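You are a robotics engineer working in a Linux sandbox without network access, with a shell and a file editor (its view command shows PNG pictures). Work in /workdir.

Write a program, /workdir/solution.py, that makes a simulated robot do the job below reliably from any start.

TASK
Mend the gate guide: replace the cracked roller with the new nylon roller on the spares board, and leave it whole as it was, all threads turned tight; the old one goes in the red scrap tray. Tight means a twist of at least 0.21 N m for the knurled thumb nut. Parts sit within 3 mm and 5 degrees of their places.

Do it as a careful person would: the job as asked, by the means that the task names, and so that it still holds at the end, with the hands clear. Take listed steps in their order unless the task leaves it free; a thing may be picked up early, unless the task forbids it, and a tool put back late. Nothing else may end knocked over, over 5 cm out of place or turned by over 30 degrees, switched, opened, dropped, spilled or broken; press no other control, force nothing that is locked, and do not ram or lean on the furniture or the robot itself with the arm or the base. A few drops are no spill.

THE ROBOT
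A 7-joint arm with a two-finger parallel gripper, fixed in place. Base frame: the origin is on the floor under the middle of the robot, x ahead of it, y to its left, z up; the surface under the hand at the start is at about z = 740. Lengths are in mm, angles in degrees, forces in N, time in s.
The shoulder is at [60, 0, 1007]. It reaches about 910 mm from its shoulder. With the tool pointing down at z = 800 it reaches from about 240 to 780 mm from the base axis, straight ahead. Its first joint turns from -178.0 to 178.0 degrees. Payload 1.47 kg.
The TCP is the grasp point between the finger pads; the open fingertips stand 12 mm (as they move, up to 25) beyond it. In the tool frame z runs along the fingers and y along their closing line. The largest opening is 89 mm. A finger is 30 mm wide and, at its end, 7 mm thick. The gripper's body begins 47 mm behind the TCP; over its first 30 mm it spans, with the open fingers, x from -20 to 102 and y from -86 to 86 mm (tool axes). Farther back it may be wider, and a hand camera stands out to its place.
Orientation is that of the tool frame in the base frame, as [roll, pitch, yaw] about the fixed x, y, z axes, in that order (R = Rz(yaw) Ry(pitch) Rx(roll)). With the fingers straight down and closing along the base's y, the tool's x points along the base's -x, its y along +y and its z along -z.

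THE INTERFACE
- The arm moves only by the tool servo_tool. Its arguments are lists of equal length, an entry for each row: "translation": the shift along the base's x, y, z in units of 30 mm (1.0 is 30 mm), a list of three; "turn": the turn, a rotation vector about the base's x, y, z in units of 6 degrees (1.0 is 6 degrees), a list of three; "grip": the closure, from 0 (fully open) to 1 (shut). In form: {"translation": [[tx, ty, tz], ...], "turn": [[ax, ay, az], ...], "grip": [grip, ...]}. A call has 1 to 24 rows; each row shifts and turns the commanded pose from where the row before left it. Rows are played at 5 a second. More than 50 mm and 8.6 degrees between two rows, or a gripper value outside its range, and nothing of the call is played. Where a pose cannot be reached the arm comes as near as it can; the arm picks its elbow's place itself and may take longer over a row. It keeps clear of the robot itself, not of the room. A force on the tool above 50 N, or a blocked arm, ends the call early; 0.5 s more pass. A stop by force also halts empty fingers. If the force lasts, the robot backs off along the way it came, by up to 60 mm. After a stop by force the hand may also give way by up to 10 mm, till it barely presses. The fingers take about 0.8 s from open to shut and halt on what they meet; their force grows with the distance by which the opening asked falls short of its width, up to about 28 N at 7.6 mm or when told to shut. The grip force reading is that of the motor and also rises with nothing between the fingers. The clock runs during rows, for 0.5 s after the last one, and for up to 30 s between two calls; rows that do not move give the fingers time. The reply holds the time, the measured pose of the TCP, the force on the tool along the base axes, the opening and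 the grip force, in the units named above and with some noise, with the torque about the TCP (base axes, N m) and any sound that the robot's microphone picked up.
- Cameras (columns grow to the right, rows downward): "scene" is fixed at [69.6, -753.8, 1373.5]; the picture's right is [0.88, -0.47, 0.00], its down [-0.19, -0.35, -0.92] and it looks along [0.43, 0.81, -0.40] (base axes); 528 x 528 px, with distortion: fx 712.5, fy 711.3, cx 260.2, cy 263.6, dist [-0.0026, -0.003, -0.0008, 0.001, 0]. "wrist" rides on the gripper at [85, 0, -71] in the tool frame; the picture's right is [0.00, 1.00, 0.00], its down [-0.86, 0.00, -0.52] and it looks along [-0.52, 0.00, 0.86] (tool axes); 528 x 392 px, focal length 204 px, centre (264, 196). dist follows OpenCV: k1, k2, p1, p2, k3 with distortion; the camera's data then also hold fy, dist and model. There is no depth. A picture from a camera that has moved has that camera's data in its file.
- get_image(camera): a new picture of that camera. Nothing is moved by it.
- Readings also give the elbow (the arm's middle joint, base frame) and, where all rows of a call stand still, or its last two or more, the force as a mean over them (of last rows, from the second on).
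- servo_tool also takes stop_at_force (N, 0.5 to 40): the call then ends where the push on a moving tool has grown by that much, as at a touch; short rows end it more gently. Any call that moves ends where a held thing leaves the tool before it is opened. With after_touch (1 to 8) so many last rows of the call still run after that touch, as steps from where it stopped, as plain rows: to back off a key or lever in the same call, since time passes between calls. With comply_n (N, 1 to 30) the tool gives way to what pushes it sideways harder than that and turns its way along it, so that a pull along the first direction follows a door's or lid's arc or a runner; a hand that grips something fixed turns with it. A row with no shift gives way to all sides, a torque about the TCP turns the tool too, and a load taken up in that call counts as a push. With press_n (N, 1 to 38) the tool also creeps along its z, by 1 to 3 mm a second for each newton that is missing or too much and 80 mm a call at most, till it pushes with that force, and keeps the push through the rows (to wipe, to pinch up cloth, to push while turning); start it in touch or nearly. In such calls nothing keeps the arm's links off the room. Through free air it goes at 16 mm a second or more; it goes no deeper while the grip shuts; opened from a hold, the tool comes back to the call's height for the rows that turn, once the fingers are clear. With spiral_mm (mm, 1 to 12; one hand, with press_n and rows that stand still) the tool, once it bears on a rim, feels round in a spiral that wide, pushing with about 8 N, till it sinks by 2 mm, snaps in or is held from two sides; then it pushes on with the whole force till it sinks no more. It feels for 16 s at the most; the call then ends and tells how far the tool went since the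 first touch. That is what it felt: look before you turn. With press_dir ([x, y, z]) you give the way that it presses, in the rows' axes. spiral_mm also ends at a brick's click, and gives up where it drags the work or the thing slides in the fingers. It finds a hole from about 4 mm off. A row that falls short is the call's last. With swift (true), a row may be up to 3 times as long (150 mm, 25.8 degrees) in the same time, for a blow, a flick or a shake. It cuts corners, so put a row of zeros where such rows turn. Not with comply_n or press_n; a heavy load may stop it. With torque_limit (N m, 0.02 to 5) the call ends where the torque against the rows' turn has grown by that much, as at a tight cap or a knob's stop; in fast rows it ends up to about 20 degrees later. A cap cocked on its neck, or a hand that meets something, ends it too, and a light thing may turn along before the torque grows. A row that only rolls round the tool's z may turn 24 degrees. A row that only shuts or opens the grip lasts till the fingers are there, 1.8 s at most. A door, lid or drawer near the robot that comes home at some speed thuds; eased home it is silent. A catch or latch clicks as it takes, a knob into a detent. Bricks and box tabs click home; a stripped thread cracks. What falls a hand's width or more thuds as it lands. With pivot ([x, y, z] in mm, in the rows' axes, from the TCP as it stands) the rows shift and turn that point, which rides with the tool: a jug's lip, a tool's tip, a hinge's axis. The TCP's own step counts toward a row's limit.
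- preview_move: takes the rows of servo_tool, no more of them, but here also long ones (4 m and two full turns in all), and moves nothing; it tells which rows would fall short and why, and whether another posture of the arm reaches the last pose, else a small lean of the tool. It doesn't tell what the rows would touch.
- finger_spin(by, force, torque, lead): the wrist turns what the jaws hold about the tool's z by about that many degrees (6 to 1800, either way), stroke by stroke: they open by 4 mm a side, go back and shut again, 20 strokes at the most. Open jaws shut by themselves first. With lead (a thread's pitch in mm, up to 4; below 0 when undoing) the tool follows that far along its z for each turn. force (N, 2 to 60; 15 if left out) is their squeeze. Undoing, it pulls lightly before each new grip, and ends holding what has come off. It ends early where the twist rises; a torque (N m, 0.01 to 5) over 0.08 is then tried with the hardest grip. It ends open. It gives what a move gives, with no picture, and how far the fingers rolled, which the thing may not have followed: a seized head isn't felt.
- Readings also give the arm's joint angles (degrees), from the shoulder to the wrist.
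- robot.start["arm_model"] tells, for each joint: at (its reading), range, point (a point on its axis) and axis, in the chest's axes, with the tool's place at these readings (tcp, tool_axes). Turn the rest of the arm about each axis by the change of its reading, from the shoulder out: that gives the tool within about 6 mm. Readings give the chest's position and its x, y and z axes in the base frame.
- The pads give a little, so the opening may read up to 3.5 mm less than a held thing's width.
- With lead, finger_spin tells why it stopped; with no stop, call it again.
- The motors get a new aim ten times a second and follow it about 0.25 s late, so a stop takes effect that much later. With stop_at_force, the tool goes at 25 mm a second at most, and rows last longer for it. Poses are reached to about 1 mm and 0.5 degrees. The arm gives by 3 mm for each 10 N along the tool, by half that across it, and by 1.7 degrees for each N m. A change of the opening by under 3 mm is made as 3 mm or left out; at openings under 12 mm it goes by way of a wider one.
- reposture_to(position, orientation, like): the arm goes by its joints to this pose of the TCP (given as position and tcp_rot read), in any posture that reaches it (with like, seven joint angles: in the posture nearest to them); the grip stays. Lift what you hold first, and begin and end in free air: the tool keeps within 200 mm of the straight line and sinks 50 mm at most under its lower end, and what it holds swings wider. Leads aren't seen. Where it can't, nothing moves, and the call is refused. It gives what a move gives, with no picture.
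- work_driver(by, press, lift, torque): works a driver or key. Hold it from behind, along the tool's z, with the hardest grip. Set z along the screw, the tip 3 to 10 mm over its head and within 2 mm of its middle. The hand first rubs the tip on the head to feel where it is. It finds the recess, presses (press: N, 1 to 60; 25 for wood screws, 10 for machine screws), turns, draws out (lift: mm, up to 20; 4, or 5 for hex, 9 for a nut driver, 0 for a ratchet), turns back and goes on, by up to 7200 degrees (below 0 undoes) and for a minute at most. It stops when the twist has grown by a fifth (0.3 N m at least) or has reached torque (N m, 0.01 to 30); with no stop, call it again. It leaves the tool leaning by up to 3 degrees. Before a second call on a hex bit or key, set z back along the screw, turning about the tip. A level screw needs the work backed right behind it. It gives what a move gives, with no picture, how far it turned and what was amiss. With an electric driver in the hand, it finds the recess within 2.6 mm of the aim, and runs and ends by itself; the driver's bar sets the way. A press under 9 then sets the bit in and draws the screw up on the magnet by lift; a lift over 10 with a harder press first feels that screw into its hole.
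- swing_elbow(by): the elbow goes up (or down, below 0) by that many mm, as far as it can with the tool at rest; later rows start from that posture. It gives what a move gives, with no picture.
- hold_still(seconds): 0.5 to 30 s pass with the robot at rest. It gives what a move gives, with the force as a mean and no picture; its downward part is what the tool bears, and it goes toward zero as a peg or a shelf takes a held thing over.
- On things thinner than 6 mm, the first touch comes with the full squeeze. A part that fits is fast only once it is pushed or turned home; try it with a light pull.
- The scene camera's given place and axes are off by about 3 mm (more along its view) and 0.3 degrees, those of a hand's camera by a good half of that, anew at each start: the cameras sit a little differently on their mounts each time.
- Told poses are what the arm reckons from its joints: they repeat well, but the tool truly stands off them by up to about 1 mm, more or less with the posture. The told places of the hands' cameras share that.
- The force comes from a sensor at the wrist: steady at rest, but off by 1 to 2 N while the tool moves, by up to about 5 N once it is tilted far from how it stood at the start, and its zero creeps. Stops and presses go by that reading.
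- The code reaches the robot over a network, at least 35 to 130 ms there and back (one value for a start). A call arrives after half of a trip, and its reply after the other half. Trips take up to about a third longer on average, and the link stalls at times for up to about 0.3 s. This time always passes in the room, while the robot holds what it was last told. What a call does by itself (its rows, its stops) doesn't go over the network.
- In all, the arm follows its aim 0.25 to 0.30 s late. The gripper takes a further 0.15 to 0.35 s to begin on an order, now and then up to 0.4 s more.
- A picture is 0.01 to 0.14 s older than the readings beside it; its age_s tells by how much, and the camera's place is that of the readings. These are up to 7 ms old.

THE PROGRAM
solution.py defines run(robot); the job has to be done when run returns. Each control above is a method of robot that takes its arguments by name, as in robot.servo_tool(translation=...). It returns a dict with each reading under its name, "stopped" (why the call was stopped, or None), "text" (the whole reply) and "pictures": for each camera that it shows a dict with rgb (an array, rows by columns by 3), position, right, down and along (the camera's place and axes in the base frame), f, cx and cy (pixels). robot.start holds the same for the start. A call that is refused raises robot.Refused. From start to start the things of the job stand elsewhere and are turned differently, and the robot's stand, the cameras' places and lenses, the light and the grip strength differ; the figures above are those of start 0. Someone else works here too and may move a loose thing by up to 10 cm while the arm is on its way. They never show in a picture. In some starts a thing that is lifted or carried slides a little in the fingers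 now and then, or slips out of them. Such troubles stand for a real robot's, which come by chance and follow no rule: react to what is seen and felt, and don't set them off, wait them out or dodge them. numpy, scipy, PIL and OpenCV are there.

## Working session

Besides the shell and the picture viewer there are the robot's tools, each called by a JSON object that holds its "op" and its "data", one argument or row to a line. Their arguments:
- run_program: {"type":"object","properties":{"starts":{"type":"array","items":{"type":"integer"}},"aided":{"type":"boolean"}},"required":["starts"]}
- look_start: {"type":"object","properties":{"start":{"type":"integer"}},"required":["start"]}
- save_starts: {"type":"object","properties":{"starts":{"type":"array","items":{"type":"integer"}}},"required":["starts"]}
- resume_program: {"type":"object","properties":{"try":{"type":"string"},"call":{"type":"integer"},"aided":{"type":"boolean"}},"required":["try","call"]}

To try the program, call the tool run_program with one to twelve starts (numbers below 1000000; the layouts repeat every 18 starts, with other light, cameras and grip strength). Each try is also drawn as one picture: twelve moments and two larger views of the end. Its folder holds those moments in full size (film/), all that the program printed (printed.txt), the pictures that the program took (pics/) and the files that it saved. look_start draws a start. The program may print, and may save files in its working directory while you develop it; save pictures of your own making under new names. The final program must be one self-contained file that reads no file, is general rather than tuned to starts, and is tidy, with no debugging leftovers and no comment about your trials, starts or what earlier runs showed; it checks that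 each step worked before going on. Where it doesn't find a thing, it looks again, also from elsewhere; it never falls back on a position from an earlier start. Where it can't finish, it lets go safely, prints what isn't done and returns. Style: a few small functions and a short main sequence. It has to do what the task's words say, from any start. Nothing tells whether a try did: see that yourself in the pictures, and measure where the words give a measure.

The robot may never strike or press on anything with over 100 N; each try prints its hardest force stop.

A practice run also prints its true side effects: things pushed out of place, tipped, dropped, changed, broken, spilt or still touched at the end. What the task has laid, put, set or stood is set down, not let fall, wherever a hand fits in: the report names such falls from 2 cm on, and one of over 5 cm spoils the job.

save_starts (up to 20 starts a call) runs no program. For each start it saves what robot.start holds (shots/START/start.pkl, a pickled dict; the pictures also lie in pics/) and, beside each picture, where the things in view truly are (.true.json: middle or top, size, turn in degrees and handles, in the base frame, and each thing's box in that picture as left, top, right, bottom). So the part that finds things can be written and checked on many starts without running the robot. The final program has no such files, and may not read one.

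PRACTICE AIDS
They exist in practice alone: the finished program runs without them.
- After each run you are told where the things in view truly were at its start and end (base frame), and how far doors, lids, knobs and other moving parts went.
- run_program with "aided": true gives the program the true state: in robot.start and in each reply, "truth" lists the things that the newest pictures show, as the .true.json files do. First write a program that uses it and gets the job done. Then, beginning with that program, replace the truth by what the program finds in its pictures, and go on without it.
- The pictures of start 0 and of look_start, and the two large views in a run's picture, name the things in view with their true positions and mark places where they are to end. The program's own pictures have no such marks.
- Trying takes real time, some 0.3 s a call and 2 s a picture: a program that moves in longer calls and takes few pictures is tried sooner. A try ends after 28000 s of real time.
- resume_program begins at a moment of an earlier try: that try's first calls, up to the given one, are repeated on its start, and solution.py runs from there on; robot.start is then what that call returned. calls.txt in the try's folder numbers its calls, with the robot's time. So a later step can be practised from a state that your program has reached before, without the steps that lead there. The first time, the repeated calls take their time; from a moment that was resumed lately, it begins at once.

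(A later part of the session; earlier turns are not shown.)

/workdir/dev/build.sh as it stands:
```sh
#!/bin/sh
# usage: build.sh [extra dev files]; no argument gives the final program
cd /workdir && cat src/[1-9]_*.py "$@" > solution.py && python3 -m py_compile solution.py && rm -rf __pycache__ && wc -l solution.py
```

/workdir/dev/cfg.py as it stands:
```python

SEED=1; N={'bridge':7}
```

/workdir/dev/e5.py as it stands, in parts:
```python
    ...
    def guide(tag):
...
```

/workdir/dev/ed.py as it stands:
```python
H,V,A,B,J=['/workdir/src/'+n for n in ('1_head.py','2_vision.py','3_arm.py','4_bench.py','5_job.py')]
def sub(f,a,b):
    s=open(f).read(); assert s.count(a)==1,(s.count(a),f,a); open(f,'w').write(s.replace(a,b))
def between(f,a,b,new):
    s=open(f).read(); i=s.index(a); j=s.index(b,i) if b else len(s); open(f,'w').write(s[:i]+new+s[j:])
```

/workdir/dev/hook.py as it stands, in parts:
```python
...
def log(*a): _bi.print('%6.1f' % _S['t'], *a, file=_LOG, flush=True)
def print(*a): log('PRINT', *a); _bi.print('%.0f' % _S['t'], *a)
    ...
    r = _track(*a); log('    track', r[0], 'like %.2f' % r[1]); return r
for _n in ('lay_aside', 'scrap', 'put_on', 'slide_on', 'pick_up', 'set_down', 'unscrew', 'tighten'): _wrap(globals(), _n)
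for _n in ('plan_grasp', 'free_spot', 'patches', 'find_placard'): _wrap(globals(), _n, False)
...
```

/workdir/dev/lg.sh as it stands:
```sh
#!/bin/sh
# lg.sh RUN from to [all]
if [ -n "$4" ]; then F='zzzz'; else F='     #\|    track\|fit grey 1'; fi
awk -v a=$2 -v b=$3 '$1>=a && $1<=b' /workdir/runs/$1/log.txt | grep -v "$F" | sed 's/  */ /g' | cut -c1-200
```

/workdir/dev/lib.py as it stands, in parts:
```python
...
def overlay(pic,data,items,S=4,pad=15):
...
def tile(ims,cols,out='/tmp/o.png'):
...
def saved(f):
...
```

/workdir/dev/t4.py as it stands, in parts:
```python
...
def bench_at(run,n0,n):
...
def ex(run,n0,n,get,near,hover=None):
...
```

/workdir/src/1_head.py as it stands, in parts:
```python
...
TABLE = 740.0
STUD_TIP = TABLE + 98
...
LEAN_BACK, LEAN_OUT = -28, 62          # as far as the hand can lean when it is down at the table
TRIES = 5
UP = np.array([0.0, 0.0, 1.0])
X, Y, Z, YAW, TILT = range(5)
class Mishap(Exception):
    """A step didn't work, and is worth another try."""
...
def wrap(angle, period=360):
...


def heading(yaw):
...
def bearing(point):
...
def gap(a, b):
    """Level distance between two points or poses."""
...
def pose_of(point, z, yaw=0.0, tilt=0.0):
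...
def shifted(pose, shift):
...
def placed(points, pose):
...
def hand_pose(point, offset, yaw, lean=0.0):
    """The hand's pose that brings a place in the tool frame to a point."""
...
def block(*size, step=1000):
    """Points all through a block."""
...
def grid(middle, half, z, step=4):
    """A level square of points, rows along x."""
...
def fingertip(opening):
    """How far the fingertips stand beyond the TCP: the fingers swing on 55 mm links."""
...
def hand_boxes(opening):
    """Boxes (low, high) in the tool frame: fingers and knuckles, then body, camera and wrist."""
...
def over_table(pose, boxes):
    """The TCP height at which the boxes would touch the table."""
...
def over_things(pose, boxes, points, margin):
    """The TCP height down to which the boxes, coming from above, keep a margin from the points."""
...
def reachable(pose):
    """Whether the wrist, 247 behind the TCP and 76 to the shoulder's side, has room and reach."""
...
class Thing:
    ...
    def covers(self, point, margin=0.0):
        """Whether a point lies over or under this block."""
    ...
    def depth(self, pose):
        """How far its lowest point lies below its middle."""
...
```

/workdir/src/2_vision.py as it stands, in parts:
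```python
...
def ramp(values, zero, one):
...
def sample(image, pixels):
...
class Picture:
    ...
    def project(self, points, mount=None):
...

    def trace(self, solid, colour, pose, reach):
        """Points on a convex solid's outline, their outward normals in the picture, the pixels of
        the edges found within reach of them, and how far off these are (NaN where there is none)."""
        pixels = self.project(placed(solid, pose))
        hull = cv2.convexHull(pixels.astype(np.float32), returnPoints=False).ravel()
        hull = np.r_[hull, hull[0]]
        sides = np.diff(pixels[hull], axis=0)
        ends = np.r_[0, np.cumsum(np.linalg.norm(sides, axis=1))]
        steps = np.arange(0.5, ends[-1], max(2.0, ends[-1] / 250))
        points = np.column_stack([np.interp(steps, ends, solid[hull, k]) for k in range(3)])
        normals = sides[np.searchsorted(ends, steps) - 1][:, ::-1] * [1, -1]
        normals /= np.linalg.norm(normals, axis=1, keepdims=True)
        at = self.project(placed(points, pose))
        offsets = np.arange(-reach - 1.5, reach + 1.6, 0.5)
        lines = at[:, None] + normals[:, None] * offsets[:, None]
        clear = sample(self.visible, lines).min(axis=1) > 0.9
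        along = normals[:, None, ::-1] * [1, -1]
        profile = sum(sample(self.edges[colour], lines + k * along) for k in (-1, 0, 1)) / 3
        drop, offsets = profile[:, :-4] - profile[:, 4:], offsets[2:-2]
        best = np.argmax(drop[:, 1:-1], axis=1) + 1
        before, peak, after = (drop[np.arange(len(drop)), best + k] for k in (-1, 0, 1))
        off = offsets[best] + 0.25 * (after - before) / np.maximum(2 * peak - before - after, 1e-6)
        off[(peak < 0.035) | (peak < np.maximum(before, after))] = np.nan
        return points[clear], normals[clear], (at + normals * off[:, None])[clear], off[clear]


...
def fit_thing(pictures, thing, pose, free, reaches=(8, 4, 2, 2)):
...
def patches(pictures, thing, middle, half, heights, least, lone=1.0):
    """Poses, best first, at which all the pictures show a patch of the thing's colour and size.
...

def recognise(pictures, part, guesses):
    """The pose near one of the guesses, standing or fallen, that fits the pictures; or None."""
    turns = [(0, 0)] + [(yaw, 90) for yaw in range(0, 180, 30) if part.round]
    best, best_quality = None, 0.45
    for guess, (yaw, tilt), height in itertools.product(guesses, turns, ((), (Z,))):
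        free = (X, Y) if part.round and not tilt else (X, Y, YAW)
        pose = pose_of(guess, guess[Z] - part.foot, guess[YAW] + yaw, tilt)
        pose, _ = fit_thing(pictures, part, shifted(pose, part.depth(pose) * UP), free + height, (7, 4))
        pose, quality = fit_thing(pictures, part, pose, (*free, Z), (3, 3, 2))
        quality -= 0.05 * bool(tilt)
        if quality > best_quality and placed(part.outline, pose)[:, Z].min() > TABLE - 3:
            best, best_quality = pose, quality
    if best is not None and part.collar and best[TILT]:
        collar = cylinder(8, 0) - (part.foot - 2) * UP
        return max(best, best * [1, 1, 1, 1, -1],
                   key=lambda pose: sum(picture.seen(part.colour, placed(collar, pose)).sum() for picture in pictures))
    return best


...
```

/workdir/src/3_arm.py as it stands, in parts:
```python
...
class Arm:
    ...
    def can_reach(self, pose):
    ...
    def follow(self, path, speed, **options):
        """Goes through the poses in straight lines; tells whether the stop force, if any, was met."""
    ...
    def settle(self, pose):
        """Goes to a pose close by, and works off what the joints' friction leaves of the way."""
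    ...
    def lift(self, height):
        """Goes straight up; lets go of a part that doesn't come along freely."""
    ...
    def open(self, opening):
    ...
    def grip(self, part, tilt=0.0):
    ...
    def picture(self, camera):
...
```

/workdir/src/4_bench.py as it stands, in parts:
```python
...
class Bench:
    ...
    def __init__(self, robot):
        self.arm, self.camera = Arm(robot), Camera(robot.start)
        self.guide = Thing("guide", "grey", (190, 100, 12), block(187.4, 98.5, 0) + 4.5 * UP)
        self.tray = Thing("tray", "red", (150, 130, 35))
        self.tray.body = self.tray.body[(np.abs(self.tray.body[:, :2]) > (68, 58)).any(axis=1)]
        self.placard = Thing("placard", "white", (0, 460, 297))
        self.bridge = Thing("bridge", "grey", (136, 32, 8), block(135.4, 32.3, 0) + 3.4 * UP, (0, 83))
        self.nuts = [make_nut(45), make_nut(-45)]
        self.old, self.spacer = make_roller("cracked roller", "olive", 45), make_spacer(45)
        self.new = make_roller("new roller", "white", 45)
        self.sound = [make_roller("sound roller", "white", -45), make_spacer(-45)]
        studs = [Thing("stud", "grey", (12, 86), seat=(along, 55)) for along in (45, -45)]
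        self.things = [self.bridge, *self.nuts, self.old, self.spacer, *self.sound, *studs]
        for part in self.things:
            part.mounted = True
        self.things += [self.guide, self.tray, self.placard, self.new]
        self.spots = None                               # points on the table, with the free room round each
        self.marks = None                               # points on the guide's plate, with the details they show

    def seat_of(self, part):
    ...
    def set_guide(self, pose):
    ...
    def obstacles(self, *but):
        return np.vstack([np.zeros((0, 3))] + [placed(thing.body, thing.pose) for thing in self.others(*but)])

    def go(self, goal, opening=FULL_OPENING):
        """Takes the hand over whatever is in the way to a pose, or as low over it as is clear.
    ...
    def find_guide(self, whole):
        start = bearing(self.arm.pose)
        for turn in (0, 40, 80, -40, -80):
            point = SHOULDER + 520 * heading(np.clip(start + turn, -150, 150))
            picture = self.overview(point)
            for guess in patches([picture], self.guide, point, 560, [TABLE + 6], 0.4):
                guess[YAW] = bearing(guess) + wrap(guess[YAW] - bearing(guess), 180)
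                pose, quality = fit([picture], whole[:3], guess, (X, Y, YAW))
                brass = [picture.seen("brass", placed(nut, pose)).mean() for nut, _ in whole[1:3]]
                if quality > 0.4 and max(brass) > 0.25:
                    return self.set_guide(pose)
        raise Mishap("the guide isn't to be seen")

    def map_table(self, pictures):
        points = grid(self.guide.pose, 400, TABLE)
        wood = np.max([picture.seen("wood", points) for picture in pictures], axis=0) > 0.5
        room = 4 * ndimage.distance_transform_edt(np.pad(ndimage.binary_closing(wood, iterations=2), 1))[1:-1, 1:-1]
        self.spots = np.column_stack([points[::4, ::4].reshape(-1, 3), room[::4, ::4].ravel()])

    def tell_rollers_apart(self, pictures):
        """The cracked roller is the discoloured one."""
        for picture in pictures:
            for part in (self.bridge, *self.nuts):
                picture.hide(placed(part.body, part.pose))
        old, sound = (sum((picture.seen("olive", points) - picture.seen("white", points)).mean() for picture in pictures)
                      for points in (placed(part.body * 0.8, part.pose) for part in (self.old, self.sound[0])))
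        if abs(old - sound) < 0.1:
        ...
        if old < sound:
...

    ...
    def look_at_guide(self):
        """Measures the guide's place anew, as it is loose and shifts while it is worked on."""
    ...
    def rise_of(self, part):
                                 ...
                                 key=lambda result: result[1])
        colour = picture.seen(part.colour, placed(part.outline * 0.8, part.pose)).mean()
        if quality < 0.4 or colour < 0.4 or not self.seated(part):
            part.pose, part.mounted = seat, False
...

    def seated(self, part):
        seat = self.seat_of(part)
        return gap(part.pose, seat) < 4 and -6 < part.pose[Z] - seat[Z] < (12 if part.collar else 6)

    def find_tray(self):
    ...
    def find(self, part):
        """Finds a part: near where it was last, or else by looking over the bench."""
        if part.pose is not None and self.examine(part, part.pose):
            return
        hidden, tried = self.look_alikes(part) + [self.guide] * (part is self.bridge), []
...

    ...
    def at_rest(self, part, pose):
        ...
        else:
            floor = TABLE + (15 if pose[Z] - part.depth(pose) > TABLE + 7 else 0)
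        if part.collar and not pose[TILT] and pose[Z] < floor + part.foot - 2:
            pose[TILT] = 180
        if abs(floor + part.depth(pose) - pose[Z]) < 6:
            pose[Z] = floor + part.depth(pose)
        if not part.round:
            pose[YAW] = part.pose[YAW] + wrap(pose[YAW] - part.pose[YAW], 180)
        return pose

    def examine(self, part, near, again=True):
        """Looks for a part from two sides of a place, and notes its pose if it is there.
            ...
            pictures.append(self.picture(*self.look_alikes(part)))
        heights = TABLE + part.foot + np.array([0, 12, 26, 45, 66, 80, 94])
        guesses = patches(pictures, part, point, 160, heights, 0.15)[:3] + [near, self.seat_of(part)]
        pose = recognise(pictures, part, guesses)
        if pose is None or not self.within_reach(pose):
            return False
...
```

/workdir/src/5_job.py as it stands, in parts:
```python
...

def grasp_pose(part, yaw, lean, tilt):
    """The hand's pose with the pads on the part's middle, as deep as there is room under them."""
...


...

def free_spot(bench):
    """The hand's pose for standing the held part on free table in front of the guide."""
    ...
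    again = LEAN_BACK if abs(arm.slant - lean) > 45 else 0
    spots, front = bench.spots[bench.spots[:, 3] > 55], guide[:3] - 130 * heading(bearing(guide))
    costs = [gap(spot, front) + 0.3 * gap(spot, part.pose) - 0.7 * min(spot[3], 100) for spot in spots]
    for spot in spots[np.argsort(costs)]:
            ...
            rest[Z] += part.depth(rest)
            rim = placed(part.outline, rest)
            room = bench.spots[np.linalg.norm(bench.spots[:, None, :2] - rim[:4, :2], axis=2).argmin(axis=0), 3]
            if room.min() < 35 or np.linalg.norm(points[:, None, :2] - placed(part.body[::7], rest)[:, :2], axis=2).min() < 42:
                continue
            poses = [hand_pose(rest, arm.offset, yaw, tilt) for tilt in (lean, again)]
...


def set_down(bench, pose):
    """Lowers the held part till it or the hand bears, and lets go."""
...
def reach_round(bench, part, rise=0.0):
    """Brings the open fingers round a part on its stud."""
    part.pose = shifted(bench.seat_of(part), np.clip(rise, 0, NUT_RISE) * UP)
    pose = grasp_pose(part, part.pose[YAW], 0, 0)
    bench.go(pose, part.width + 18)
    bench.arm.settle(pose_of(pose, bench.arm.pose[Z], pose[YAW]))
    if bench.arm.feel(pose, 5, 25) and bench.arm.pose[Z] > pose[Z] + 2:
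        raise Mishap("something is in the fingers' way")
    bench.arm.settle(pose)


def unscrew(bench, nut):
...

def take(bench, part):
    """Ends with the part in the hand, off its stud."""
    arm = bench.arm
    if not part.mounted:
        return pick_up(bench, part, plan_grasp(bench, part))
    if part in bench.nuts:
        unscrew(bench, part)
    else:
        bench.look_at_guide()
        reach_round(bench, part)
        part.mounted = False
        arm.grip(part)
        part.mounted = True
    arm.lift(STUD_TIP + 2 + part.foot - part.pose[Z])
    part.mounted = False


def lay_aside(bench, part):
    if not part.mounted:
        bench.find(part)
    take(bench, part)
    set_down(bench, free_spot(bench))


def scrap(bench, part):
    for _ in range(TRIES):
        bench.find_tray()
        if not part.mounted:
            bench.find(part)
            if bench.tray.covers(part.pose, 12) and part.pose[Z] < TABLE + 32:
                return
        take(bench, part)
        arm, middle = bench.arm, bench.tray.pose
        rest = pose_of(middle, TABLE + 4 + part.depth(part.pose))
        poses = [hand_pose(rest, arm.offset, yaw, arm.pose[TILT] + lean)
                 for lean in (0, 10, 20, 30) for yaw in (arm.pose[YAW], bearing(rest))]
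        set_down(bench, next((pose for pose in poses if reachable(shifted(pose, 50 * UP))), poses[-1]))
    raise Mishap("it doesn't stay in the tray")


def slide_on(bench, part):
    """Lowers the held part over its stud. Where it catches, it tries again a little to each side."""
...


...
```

View /tmp/o.png

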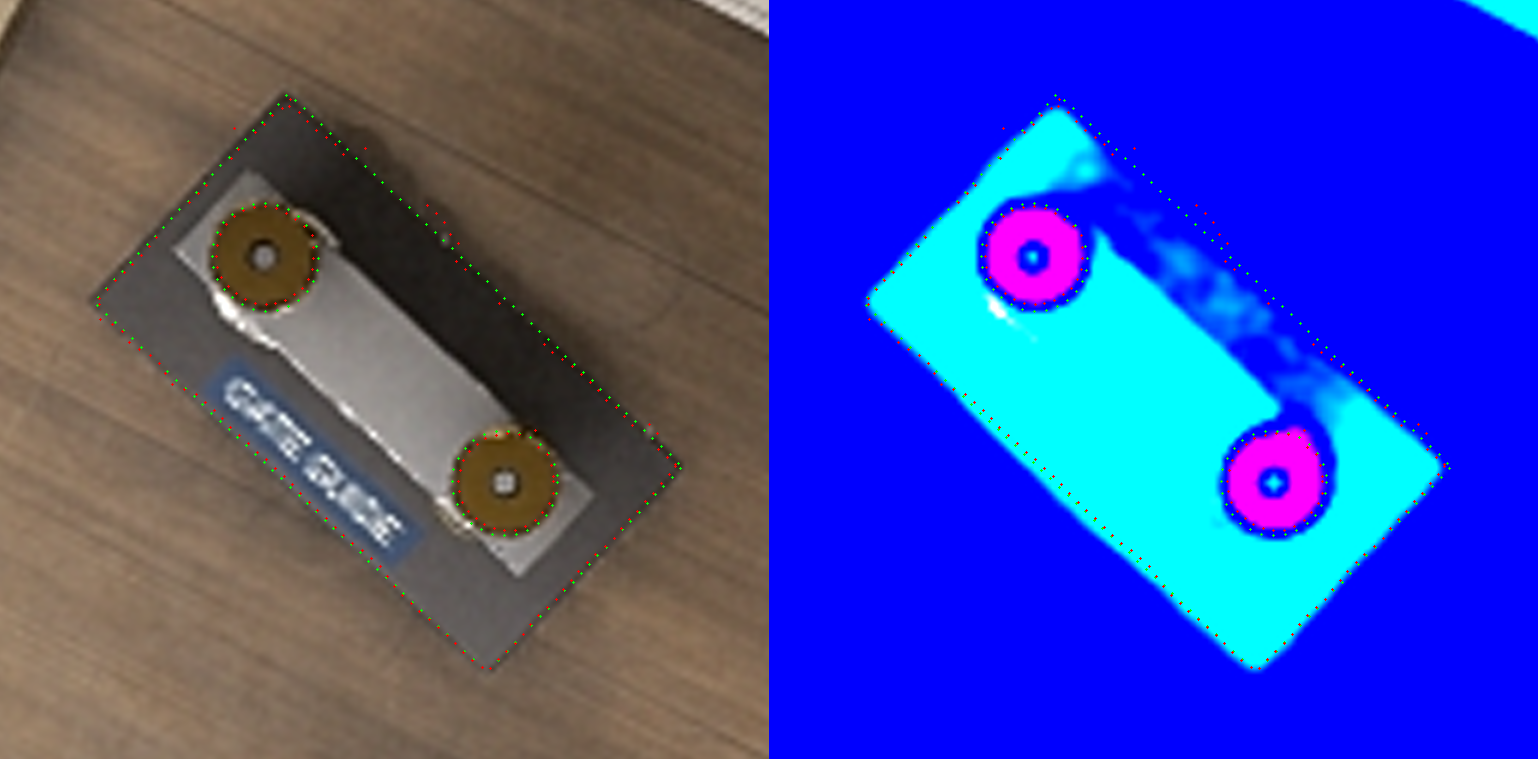

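```bash
cd /workdir && cat > /tmp/e.py <<'EOF'
exec(open('/workdir/dev/ed.py').read())
sub(B,'''                brass = [picture.seen("brass", placed(nut, pose)).mean() for nut, _ in whole[1:3]]
                if quality > 0.4 and max(brass) > 0.25:
                    return self.set_guide(pose)
''','''                self.set_guide(pose)
                if quality > 0.4 and sum(picture.cover(nut, nut.pose) for nut in self.nuts) > 0.9:
                    return
        self.guide.pose = None
        for part in self.things:
            part.pose = None
''')
sub(B,'''        self.guide.pose = None
        for part in self.things:
            part.pose = None
''','')
sub(B,'''                self.set_guide(pose)
                if quality > 0.4 and sum(picture.cover(nut, nut.pose) for nut in self.nuts) > 0.9:
                    return
''','''                nuts = [shifted(pose, nut.seat[0] * heading(pose[YAW]) + (nut.seat[1] - 6) * UP) for nut in self.nuts]
                if quality > 0.4 and sum(map(picture.cover, self.nuts, nuts)) > 0.9:
                    return self.set_guide(pose)
''')
sub(B,'''        colour = picture.seen(part.colour, placed(part.outline * 0.8, part.pose)).mean()
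        if quality < 0.4 or colour < 0.4 or not self.seated(part):''','''        if quality < 0.4 or picture.cover(part, part.pose) < 0.4 or not self.seated(part):''')
sub(V,'''    def trace(self, solid,''','''    def cover(self, thing, pose):
        """How much of a thing at this pose shows its colour."""
        return self.seen(thing.colour, placed(thing.outline * 0.7, pose)).mean()

    def trace(self, solid,''')
sub(V,'''        pose, quality = fit_thing(pictures, part, pose, (*free, Z), (3, 3, 2))
        quality -= 0.05 * bool(tilt)
''','''        pose, quality = fit_thing(pictures, part, pose, (*free, Z) if part.round else range(5), (3, 3, 2))
        quality -= 0.05 * bool(tilt)
''')
sub(B,'''        if part.collar and not pose[TILT] and''','''        if abs(pose[TILT]) < 2.5:
            pose[TILT] = 0
        if part.collar and not pose[TILT] and''')
sub(B,'''        if abs(floor + part.depth(pose) - pose[Z]) < 6:
            pose[Z] = floor + part.depth(pose)
        if not part.round:
            pose[YAW] = part.pose[YAW] + wrap(pose[YAW] - part.pose[YAW], 180)
        return pose''','''        if pose[TILT] % 90 == 0 and abs(floor + part.depth(pose) - pose[Z]) < 6:
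            pose[Z] = floor + part.depth(pose)
        return pose''')
sub(B,'''        return gap(part.pose, seat) < 4 and -6''','''        askew = not part.round and abs(wrap(part.pose[YAW] - seat[YAW], 180)) > 4
        return gap(part.pose, seat) < 4 and not askew and -6''')
sub(B,'''        self.marks = None ''','''        self.bumps = np.zeros((0, 3))                   # where the fingers met something that wasn't seen
        self.marks = None ''')
sub(B,'np.vstack([np.zeros((0, 3))] + [placed','np.vstack([self.bumps] + [placed')
between(J,'def grasp_pose(','def free_spot(','''def grasp_pose(part, yaw, lean=0, tilt=0, shift=0):
    """The hand's pose with the pads on the part, as deep as there is room under them."""
    along = shift - (np.clip(lean / 2.5, -9, 9) if abs(wrap(tilt, 180)) < 45 else 0)
    pose = hand_pose(part.pose, (along, 0, fingertip(part.width) - 8), yaw, lean)
    under = part.depth(part.pose) if part.round else part.height / 2 - shift * heading(tilt)[Y]
    lowest = part.pose[Z] - under + (part.finger_room if tilt == 0 else 2)
    pose[Z] = over_table(pose, hand_boxes(part.width)[:4]) - TABLE + lowest
    return pose


def plan_grasp(bench, part):
    """The best clear grasp (pose, opening, the part's tilt along the hand's heading), or None. For a
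    fallen part that is the one from which leaning the hand brings it nearest to upright."""
    yaw, tilt = part.pose[3:]
    ways = [(yaw, tilt), (yaw + 180, -tilt)]
    if part.round and tilt % 180 == 0:
        ways = [(bench.guide.pose[YAW] + turn, tilt) for turn in range(0, 360, 15)]
    if part.round and tilt:
        ways += [(yaw, tilt - math.copysign(360 if part.collar else 180, tilt)) for yaw, tilt in ways]
    shifts = (0, 8, -8) if part.round else (0, 15, -15, 30, -30)

    def cost(choice):
        spare, (yaw, tilt), lean, shift = choice
        left = 0 if part is bench.old else tilt + lean - np.clip(tilt + lean, LEAN_BACK, LEAN_OUT)
        wanted = bearing(part.pose) if lean else bench.guide.pose[YAW]
        return 3 * abs(left) + abs(lean) + 0.03 * abs(wrap(yaw - wanted)) - 3 * spare + 2 * abs(shift)

    points = bench.obstacles(part)
    for spare, (yaw, tilt), lean, shift in sorted(itertools.product((20, 9), ways, range(LEAN_BACK, LEAN_OUT, 7), shifts), key=cost):
        pose, boxes = grasp_pose(part, yaw, lean, tilt, shift), hand_boxes(part.width + spare)
        if reachable(pose) and reachable(shifted(pose, 50 * UP)) and over_table(pose, boxes[4:]) < pose[Z] - 4:
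            if over_things(pose, boxes, points, 3) < pose[Z] + 2 and bench.arm.can_reach(pose):
                return pose, part.width + spare, tilt
    return None


def nudge(bench, part):
    """Pushes a part that is hemmed in with the shut fingers, lengthwise, to where it has the most room."""
    points, body, pushes = bench.obstacles(part), placed(part.body, part.pose), []
    height = max(body[:, Z].min() - part.collar, TABLE) + 2 + fingertip(0)
    for turn, side in itertools.product(range(0, 360, 30 if part.round and part.pose[TILT] % 180 == 0 else 180), (90, -90)):
        way = heading(part.pose[YAW] + turn)
        behind = ((body - part.pose[:3]) @ way).min() - 14
        start = hand_pose(pose_of(part.pose[:3] + behind * way, height), np.zeros(3), part.pose[YAW] + turn + side)
        for distance in range(0, 200, 10):
            end, front = shifted(start, distance * way), part.pose[:3] + (distance - behind - 14) * way
            if not reachable(end) or over_things(end, hand_boxes(0), points, 2) > height + 1 or (
                    distance and np.linalg.norm(points - front - 3 * UP, axis=1).min() < part.width / 4):
                break
            middle = part.pose[:3] + max(distance - 5, 0) * way
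            room = min(np.linalg.norm((points - middle)[:, :2], axis=1).min(), bench.room_at([middle])[0] + 15, 60)
            pushes.append((room - 0.05 * distance, distance, start, end))
    _, distance, start, end = max(pushes, key=lambda push: push[0], default=(0, 0, None, None))
    if not distance:
        raise Mishap("there is no room to take hold of it")
    bench.go(start, 0)
    descend(bench, start)
    bench.arm.feel(end, 6, 25)
    bench.arm.follow([(start + 30 * bench.arm.pose) / 31], 40)
    part.pose = shifted(part.pose, (bench.arm.pose - start)[:3] * (1, 1, 0))


def descend(bench, pose):
    """Lowers the empty fingers from over a pose; notes where they meet something on the way."""
    arm = bench.arm
    arm.settle(pose_of(pose, arm.pose[Z], *pose[3:]))
    if arm.feel(pose, 5, 25) and arm.pose[Z] > pose[Z] + 2:
        tips = [(0, side * (arm.opening / 2 + 6), fingertip(arm.opening)) for side in (1, -1)]
        bench.bumps = np.vstack([bench.bumps[-4:], arm.pose[:3] + tips @ arm.axes.T])
        raise Mishap("something is in the fingers' way")


def find_grasp(bench, part):
    """Finds a part that was loose, makes room round it if need be, and gives a grasp for it;
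    None if it turns out to sit on its stud."""
    for _ in range(TRIES):
        bench.find(part)
        if part.mounted:
            return None
        grasp = plan_grasp(bench, part)
        if grasp:
            return grasp
        nudge(bench, part)
    raise Mishap("there is no room to take hold of it")


def pick_up(bench, part, grasp):
    """Hovers over a loose part, makes sure that it is still there, and grips it."""
    pose, opening, tilt = grasp
    bench.go(pose, opening)
    seen, quality = fit_thing([bench.picture()], part, part.pose, (X, Y), (4, 2, 2))
    if quality < 0.25 or gap(seen, part.pose) > 6:
        raise Mishap("it has moved")
    if not part.round:                                  # its end lies right under the camera, so this is the best measure
        pose, part.pose = pose + seen - part.pose, seen
    descend(bench, pose)
    bench.arm.grip(part, tilt)
    bench.bumps = bench.bumps[:0]


''')
sub(J,'''    spots, front = bench.spots[bench.spots[:, 3] > 55], guide[:3] - 130 * heading(bearing(guide))
''','''    spots = bench.spots[bench.spots[:, 3] > 55]
    front = guide[:3] - 130 * heading(bearing(guide)) + 2.5 * part.seat[0] * heading(guide[YAW])
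''')
sub(J,'''            rim = placed(part.outline, rest)
            room = bench.spots[np.linalg.norm(bench.spots[:, None, :2] - rim[:4, :2], axis=2).argmin(axis=0), 3]
            if room.min() < 35 or np.linalg.norm(points[:, None, :2] - placed(part.body[::7], rest)[:, :2], axis=2).min() < 42:
                continue''','''            body = placed(part.body[::7], rest)
            if bench.room_at(body).min() < 35 or np.linalg.norm((points[:, None] - body)[..., :2], axis=2).min() < 42:
                continue''')
sub(B,'''    def tell_rollers_apart(''','''    def room_at(self, points):
        """How far bare table reached round each of these points when it was mapped."""
        return self.spots[np.linalg.norm(self.spots[:, None, :2] - np.array(points)[:, :2], axis=2).argmin(axis=0), 3]

    def tell_rollers_apart(''')
sub(J,'''    pose = grasp_pose(part, part.pose[YAW], 0, 0)
    bench.go(pose, part.width + 18)
    bench.arm.settle(pose_of(pose, bench.arm.pose[Z], pose[YAW]))
    if bench.arm.feel(pose, 5, 25) and bench.arm.pose[Z] > pose[Z] + 2:
        raise Mishap("something is in the fingers' way")
    bench.arm.settle(pose)''','''    pose = grasp_pose(part, part.pose[YAW])
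    bench.go(pose, part.width + 18)
    descend(bench, pose)
    bench.arm.settle(pose)''')
between(J,'def take(','def slide_on(','''def take(bench, part):
    """Ends with the part in the hand, off its stud."""
    arm = bench.arm
    grasp = None if part.mounted else find_grasp(bench, part)
    if grasp:
        return pick_up(bench, part, grasp)
    if part in bench.nuts:
        unscrew(bench, part)
    else:
        bench.look_at_guide()
        reach_round(bench, part)
        part.mounted = False
        arm.grip(part)
        part.mounted = True
    try:
        arm.lift(STUD_TIP + 2 + part.foot - part.pose[Z])
    finally:
        part.mounted = False


def lay_aside(bench, part):
    take(bench, part)
    set_down(bench, free_spot(bench))


def scrap(bench, part):
    for _ in range(TRIES):
        bench.find_tray()
        if not part.mounted:
            bench.find(part)
            if bench.tray.covers(part.pose, 12) and part.pose[Z] < TABLE + 32:
                return
        take(bench, part)
        arm, middle = bench.arm, bench.tray.pose
        rest = pose_of(middle, TABLE + 4 + part.depth(part.pose))
        poses = [hand_pose(rest, arm.offset, yaw, arm.pose[TILT] + lean)
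                 for lean in (0, 10, 20, 30) for yaw in (arm.pose[YAW], bearing(rest))]
        set_down(bench, next((pose for pose in poses if reachable(shifted(pose, 50 * UP))), poses[-1]))
    raise Mishap("it doesn't stay in the tray")


''')
sub(J,'''        bench.find(part)
        if part.mounted:
            return
        pose, _, tilt = grasp = plan_grasp(bench, part)
        if not pose[TILT] and not tilt:
''','''        grasp = find_grasp(bench, part)
        if not grasp:
            return
        if not grasp[0][TILT] and not part.pose[TILT] and gap(grasp[0], part.pose) < 1:
''')
EOF
python3 /tmp/e.py && sed -i "s/'pick_up', 'set_down'/'pick_up', 'nudge', 'set_down'/" dev/hook.py && dev/build.sh dev/hook.py dev/cfg.py dev/torture.py
cat > /tmp/c.py <<'EOF'
exec(open('/workdir/dev/t4.py').read().split("ex('008_start5',5,36")[0])
class Stop(Exception): pass
for n0 in (6,7,8):
    run='017_start%d'%n0; n=len(glob.glob(f'/workdir/runs/{run}/p*.pkl'))-1
    b=bench_at(run,n0,n); b.spots=np.column_stack([grid(b.guide.pose,400,TABLE,16).reshape(-1,3),np.full(51*51,100.)]); b.arm.can_reach=lambda p:True
    t=time.time(); print(n0,b.bridge.pose,plan_grasp(b,b.bridge),time.time()-t)
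    b.go=lambda p,o=0: print('start',p); descend=lambda *a:None
    def feel(p,*a): print('end',p); raise Stop
    b.arm.feel=feel
    try: nudge(b,b.bridge)
    except Stop: pass
    print(time.time()-t)
EOF
python3 /tmp/c.py
```

```text
1186 solution.py
6 [530.77 246.53 744.    54.66   0.  ] None 4.032847166061401
start [483.34 179.64 766.26 144.66   0.  ]
end [575.89 310.15 766.26 144.66   0.  ]
4.784357070922852
7 [523.16 368.78 756.   104.12   0.  ] None 4.1238696575164795Traceback (most recent call last):
  File "/tmp/c.py", line 10, in <module>
    try: nudge(b,b.bridge)
         ~~~~~^^^^^^^^^^^^
  File "<string>", line 831, in nudge
Mishap: there is no room to take hold of it
```

```bash
cd /workdir && dev/lg.sh 017_start7 720 750 | cut -c1-200 | awk '!s[$3 $4 $5]++'; dev/lg.sh 017_start8 720 742 | cut -c1-200| awk '!s[$3 $4 $5]++'
```

```text
 723.7 PRINT DROP bridge at [ 6. 35. 874.]
 725.3 PRINT on bridge: the fingers don't hold it
 726.5 > put_on bridge[461.32 332.54 852.3 92. -0. ]
 726.5 > find bridge[461.32 332.54 852.3 92. -0. ]
 730.7 pic 31 examine call 211
 733.9 pic 32 examine call 214
 733.9 < patches bridge[461.32 332.54 852.3 92. -0. ] = ([461.32 332.54 789. 102. 0. ] [521.32 368.54 744. 102. 0. ] [469.32 264.54 744. 132. 0. ] [461.32 404.54 744. 18. 0. ]) TRUTH [430.0, 326.0, 74
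 733.9 hyp [523.08 369.93 744. 104.19 0. ] q 0.40
 733.9 hyp [522.35 368.55 747.61 104.16 0. ] q 0.48
 733.9 hyp [522.29 368.36 747.96 104.22 0. ] q 0.48
 738.4 pic 33 examine call 217
 741.6 pic 34 examine call 220
 741.6 < patches bridge[522.35 368.55 747.61 104.16 0. ] = ([482.35 324.55 756. 24. 0. ] [462.35 400.55 744. 24. 0. ] [534.35 528.55 789. 90. 0. ] [542.35 292.55 744. 114. 0. ]) TRUTH [430.0, 326.0, 7
 741.6 hyp [522.48 368.43 747.61 104.25 0. ] q 0.42
 741.6 hyp [522.78 368.3 750.68 104.2 0. ] q 0.46
 741.6 hyp [522.72 367.95 749.82 104.23 0. ] q 0.45
 741.6 hyp [522.78 368.25 750.57 104.21 0. ] q 0.45
 741.6 < find bridge[522.78 368.3 756. 104.2 0. ] = None TRUTH [430.0, 326.0, 744.0] -76.0 0 cpu 2.1
 741.6 PRINT on bridge: there is no room to take hold of it
 741.6 > put_on bridge[522.78 368.3 756. 104.2 0. ]
 745.8 pic 35 examine call 223
 749.1 pic 36 examine call 226
 749.1 < patches bridge[522.78 368.3 756. 104.2 0. ] = ([482.78 324.3 756. 24. 0. ] [534.78 528.3 789. 90. 0. ] [462.78 400.3 756. 18. 0. ] [542.78 292.3 744. 108. 0. ]) TRUTH [430.0, 326.0, 744.0] -7
 749.1 hyp [459.88 405.93 748.31 13.96 0. ] q 0.43
 749.1 hyp [460.14 406.01 748.46 13.98 0. ] q 0.42
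 749.1 hyp [459.9 405.94 748.4 13.92 0. ] q 0.42
 749.1 hyp [523.07 368.71 756. 104.17 0. ] q 0.45
 749.1 hyp [523. 367.82 750.52 104.09 0. ] q 0.47
 749.1 hyp [522.9 368.01 749.77 104.15 0. ] q 0.46
 749.1 hyp [523. 367.79 750.44 104.1 0. ] q 0.47
 749.1 < find bridge[523. 367.79 756. 104.1 0. ] = None TRUTH [430.0, 326.0, 744.0] -76.0 0 cpu 0.9
 749.1 > put_on bridge[523. 367.79 756. 104.1 0. ]
 723.2 PRINT DROP bridge at [ 22. 54. 874.]
 724.6 PRINT off bridge: the fingers don't hold it
 725.8 > lay_aside bridge[518.6 251.37 851.9 83.4 -0. ]
 725.8 > find bridge[518.6 251.37 851.9 83.4 -0. ]
 730.2 pic 23 examine call 175
 733.5 pic 24 examine call 178
 733.5 < patches bridge[518.6 251.37 851.9 83.4 -0. ] = ([486.6 215.37 744. 96. 0. ] [546.6 247.37 770. 102. 0. ] [602.6 287.37 744. 108. 0. ] [562.6 179.37 744. 108. 0. ]) TRUTH [489.0, 216.0, 744.0]
 733.5 hyp [488.71 215.02 744. 95.41 0. ] q 0.97
 733.5 hyp [489.1 215.39 745.62 95.46 0. ] q 0.97
 733.5 hyp [602.05 281. 744. 106.39 0. ] q 0.44
 733.5 hyp [601.01 280.08 747.61 106.39 0. ] q 0.47
 733.5 hyp [601.08 280.12 747.66 106.49 0. ] q 0.48
 733.5 hyp [601.01 280.08 747.62 106.39 0. ] q 0.47
 737.9 pic 25 examine call 181
 741.2 pic 26 examine call 184
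 741.2 < patches bridge[489.1 215.39 744. 95.46 0. ] = ([489.1 215.39 744. 96. 0. ] [549.1 247.39 789. 96. 0. ] [565.1 179.39 744. 108. 0. ] [489.1 147.39 744. 90. 0. ]) TRUTH [489.0, 216.0, 744.0] -8
 741.2 hyp [488.98 215.17 744. 95.46 0. ] q 0.95
 741.2 hyp [489.14 215.2 745.19 95.46 0. ] q 0.95
 741.2 < find bridge[489.14 215.2 744. 95.46 0. ] = None TRUTH [489.0, 216.0, 744.0] -84.0 180 cpu 2.1
 741.2 PRINT off bridge: there is no room to take hold of it
 741.2 > lay_aside bridge[489.14 215.2 744. 95.46 0. ]
```

```bash
cd /workdir && cat > /tmp/c.py <<'EOF'
exec(open('/workdir/dev/lib.py').read())
ims=[]
for run,n in (('017_start7',31),('017_start7',32),('013_start9',24)):
    p,x=saved(f'/workdir/runs/{run}/p%03d.pkl'%n)
    g=lambda a:np.dstack([np.clip(a*255,0,255).astype(np.uint8)]*3)
    ims+=[x['rgb'][:,:,::-1],g(p.edges['grey']/1.0+0.1),g(p.masks['grey'])]
tile(ims,3)
EOF
python3 /tmp/c.py
```

```text
(no output)
```

View /tmp/o.png

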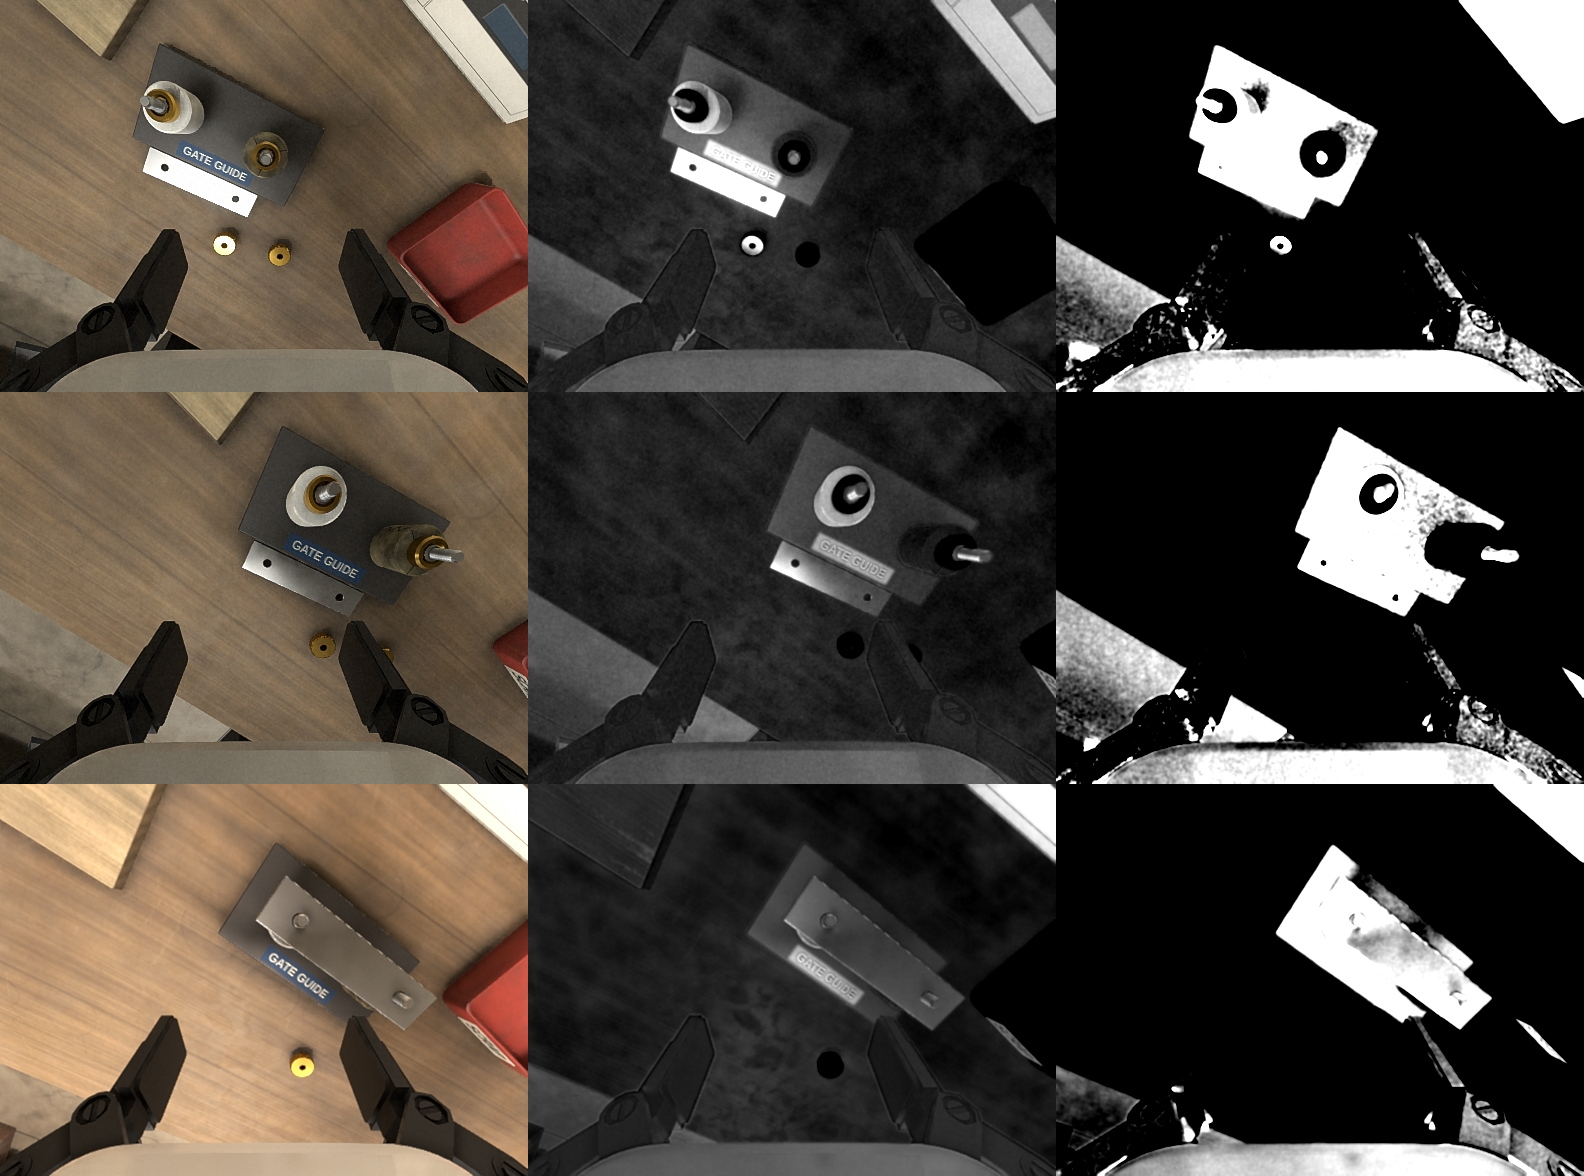

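```bash
cd /workdir && cat > /tmp/e.py <<'EOF'
exec(open('/workdir/dev/ed.py').read())
sub(V,'''def recognise(''','''def bars(pictures, thing, middle, half, heights):
    """Level poses, best first, at which the pictures show edges on all four sides of a block."""
    level, cells, found = grid((0, 0), half, thing.height / 2), (thing.length // 4, thing.width // 4), []
    for height, yaw in itertools.product(heights, range(0, 180, 5)):
        points, score = placed(level, pose_of(middle, height, yaw)), 0
        for picture in pictures:
            pixels = picture.project(points)
            image, visible = sample(picture.edges[thing.colour], pixels), sample(picture.visible, pixels)
            for axis, way in itertools.product((0, 1), (1, -1)):
                drop = visible * ramp(np.roll(image, way, axis) - np.roll(image, -way, axis), 0.02, 0.08)
                score += np.roll(ndimage.uniform_filter1d(drop, cells[1 - axis], 1 - axis), -way * cells[axis] // 2, axis)
        found.append((score.max(), pose_of(points.reshape(-1, 3)[score.argmax()], height, yaw)))
    return [pose for _, pose in sorted(found, key=lambda entry: -entry[0])]


def recognise(''')
sub(V,'best, best_quality = None, 0.45','best, best_quality = None, 0.45 if part.round else 0.56')
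sub(B,'''        heights = TABLE + part.foot + np.array([0, 12, 26, 45, 66, 80, 94])
        guesses = patches(pictures, part, point, 160, heights, 0.15)[:3] + [near, self.seat_of(part)]
        pose = recognise(pictures, part, guesses)
''','''        heights = TABLE + part.foot + np.arange(0, 100, 12)
        guesses = patches(pictures, part, point, 160, heights, 0.15) if part.round else bars(pictures, part, point, 200, heights)
        pose = recognise(pictures, part, guesses[:3] + [near, self.seat_of(part)])
''')
sub(B,'''        if part.pose is not None and self.examine(part, part.pose):
            return''','''        if part.pose is not None and (self.examine(part, part.pose) or self.examine(part, self.guide.pose)):
            return''')
EOF
python3 /tmp/e.py; cat > dev/t9.py <<'EOF'
exec(open('/workdir/dev/t4.py').read().split("def ex(")[0])
_f=fit; Q=[]
def fit(*a,**k):
    r=_f(*a,**k); Q.append(r); return r
def ex(run,n,get,show=False):
    n0=int(run.split('start')[1])%18; b=bench_at(run,n0,n); part=get(b); ps=[saved(f'/workdir/runs/{run}/p%03d.pkl'%k) for k in (n,n+1)]
    pics=[p for p,x in ps]; it=iter(pics); b.go=lambda *a:None; b.arm.picture=lambda c:next(it); Q.clear(); t0=time.time()
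    near=part.pose.copy(); mid=(np.array(ps[0][1]['tcp'])+ps[1][1]['tcp'])/2
    if gap(near,mid)>90: near=pose_of(mid+20*heading(bearing(mid)),750)
    ok=b.examine(part,near,False)
    key={'new roller':'nylon'}.get(part.name,part.name)
    T=[t for t in ps[1][1]['truth'] if key in t['name']]; t=min(T,key=lambda t:gap(t['centre'],part.pose)) if T else None
    qs=sorted([(round(q,2),gap(p,t['centre'])<6 if t else False) for p,q in Q],reverse=True)
    print(run,n,part.name,part.pose if ok else None,part.mounted,'truth',t and (t['centre'],t['yaw'],t['tilt']),'q true',max([q for q,k in qs if k] or [0]),'false',max([q for q,k in qs if not k] or [0]),'%.1fs'%(time.time()-t0))
    if show: return [overlay(p,x,[(part.outline,part.colour,part.pose)],S=3,pad=40) for p,x in ps]
br=lambda b:b.bridge
def pairs(run,name):
    out=[]; cur=None; last=None
    for l in open(f'/workdir/runs/{run}/log.txt'):
        if '> find ' in l: cur=l.split('> find ')[1]; 
        if ' pic ' in l and 'examine' in l and cur and cur.startswith(name):
            n=int(l.split()[2])
            if last==n-1: out.append(n-1); last=None
            else: last=n
    return out
EOF
cat > /tmp/c.py <<'EOF'
exec(open('/workdir/dev/t9.py').read())
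for run,k in (('017_start6',4),('017_start7',4),('017_start8',2),('013_start9',4),('013_start3',3),('013_start2',4),('012_start1',3)):
    for n in pairs(run,'bridge')[:k]: ex(run,n,br)
ex('013_start3',87,br)
EOF
python3 /tmp/c.py
```

```text
013_start3 87 bridge None False truth ([547.0, 260.0, 823.0], -109.0, 0) q true 0.0 false 0.39 3.8s
```

```bash
cd /workdir && grep -m3 " pic .* call" runs/017_start6/log.txt; grep -m3 "> find" runs/017_start6/log.txt; sed -i "s/if '> find ' in l: cur=l.split('> find ')\[1\]; /if '> find ' in l: cur=l.split('> find ')[1].strip()/" dev/t9.py; python3 /tmp/c.py
```

```text
   6.8    pic 0 overview call 4
  12.6    pic 1 overview call 7
  18.6    pic 2 overview call 10
  54.4 > find_tray 
  58.0 > find  new roller
 730.3 > find  bridge[511.19 244.34 789.9   25.6   -0.1 ]
017_start6 25 bridge [519.32 247.55 744.    41.62   0.  ] False truth ([519.0, 247.0, 744.0], -138.0, 0) q true 0.96 false 0.19 4.1s
017_start6 28 bridge [459.04 272.63 744.     4.65   0.  ] False truth ([458.0, 272.0, 744.0], -175.0, 0) q true 0.97 false 0.08 3.8s
017_start6 32 bridge [530.81 247.21 744.    54.75   0.  ] False truth ([530.0, 246.0, 744.0], -125.0, 0) q true 0.96 false 0.37 4.0s
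017_start6 34 bridge [530.87 246.86 744.    54.69   0.  ] False truth ([530.0, 246.0, 744.0], -125.0, 0) q true 0.97 false 0.08 3.8s
017_start7 24 bridge [497.17 335.29 823.84 104.18   0.  ] True truth ([498.0, 334.0, 823.0], -76.0, 0) q true 0.86 false 0.5 4.0s
017_start7 27 bridge [336.67 319.81 744.    49.09   0.  ] False truth ([337.0, 319.0, 744.0], -131.0, 0) q true 0.96 false 0.19 3.8s
017_start7 31 bridge [429.49 326.96 744.   104.21   0.  ] False truth ([430.0, 326.0, 744.0], -76.0, 0) q true 0.94 false 0.2 4.0s
017_start7 33 bridge [429.52 327.   744.   104.49   0.  ] False truth ([430.0, 326.0, 744.0], -76.0, 0) q true 0.86 false 0.51 4.0s
017_start8 23 bridge [489.12 215.34 744.    95.4    0.  ] False truth ([489.0, 216.0, 744.0], -84.0, 180) q true 0.97 false 0.19 4.0s
017_start8 25 bridge [489.15 215.05 744.    95.39   0.  ] False truth ([489.0, 216.0, 744.0], -84.0, 180) q true 0.95 false 0.11 3.8s
013_start9 23 bridge [585.25 320.8  823.72  85.45   0.  ] True truth ([585.0, 320.0, 823.0], -95.0, 0) q true 0.94 false 0 4.1s
013_start9 26 bridge None False truth ([585.0, 320.0, 823.0], -95.0, 0) q true 0.0 false 0.43 3.9s
013_start9 29 bridge None False truth ([585.0, 320.0, 823.0], -95.0, 0) q true 0.0 false 0.18 3.8s
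013_start9 31 bridge [585.06 321.17 822.4   85.72   0.  ] True truth ([585.0, 320.0, 823.0], -95.0, 0) q true 0.97 false 0.41 3.9s
013_start3 26 bridge [386.07 289.4  744.    11.44   0.  ] False truth ([387.0, 291.0, 744.0], -168.0, 0) q true 0.95 false 0.14 4.0s
013_start3 45 bridge [386.47 289.85 744.    11.44   0.  ] False truth ([387.0, 291.0, 744.0], -168.0, 0) q true 0.94 false 0.15 3.9s
013_start3 49 bridge [546.2  257.79 824.16  71.21   0.  ] True truth ([547.0, 260.0, 823.0], -109.0, 0) q true 0.9 false 0 4.1s
013_start2 54 bridge [346.03 393.39 744.    54.06   0.  ] False truth ([346.0, 394.0, 744.0], -126.0, 0) q true 0.98 false 0.12 3.7s
013_start2 58 bridge [395.28 400.71 744.   111.07   0.  ] False truth ([395.0, 401.0, 744.0], -69.0, 180) q true 0.99 false 0.29 3.8s
013_start2 60 bridge [395.24 400.5  744.   111.36   0.  ] False truth ([395.0, 401.0, 744.0], -69.0, 180) q true 0.97 false 0.33 2.5s
012_start1 40 bridge [446.4   65.17 744.     9.23   0.  ] False truth ([446.0, 64.0, 744.0], -171.0, 0) q true 0.96 false 0.43 2.1s
012_start1 44 bridge [445.5   66.31 744.     9.01   0.  ] False truth ([445.0, 65.0, 744.0], -171.0, 0) q true 0.95 false 0.39 3.7s
013_start3 87 bridge None False truth ([547.0, 260.0, 823.0], -109.0, 0) q true 0.0 false 0.39 3.8s
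```

```bash
cd /workdir && cat > dev/cfg.py <<'EOF'

SEED=1; N={'bridge':6,'spacer':4}
EOF
dev/build.sh dev/hook.py dev/cfg.py dev/torture.py
```

```text
1201 solution.py
```

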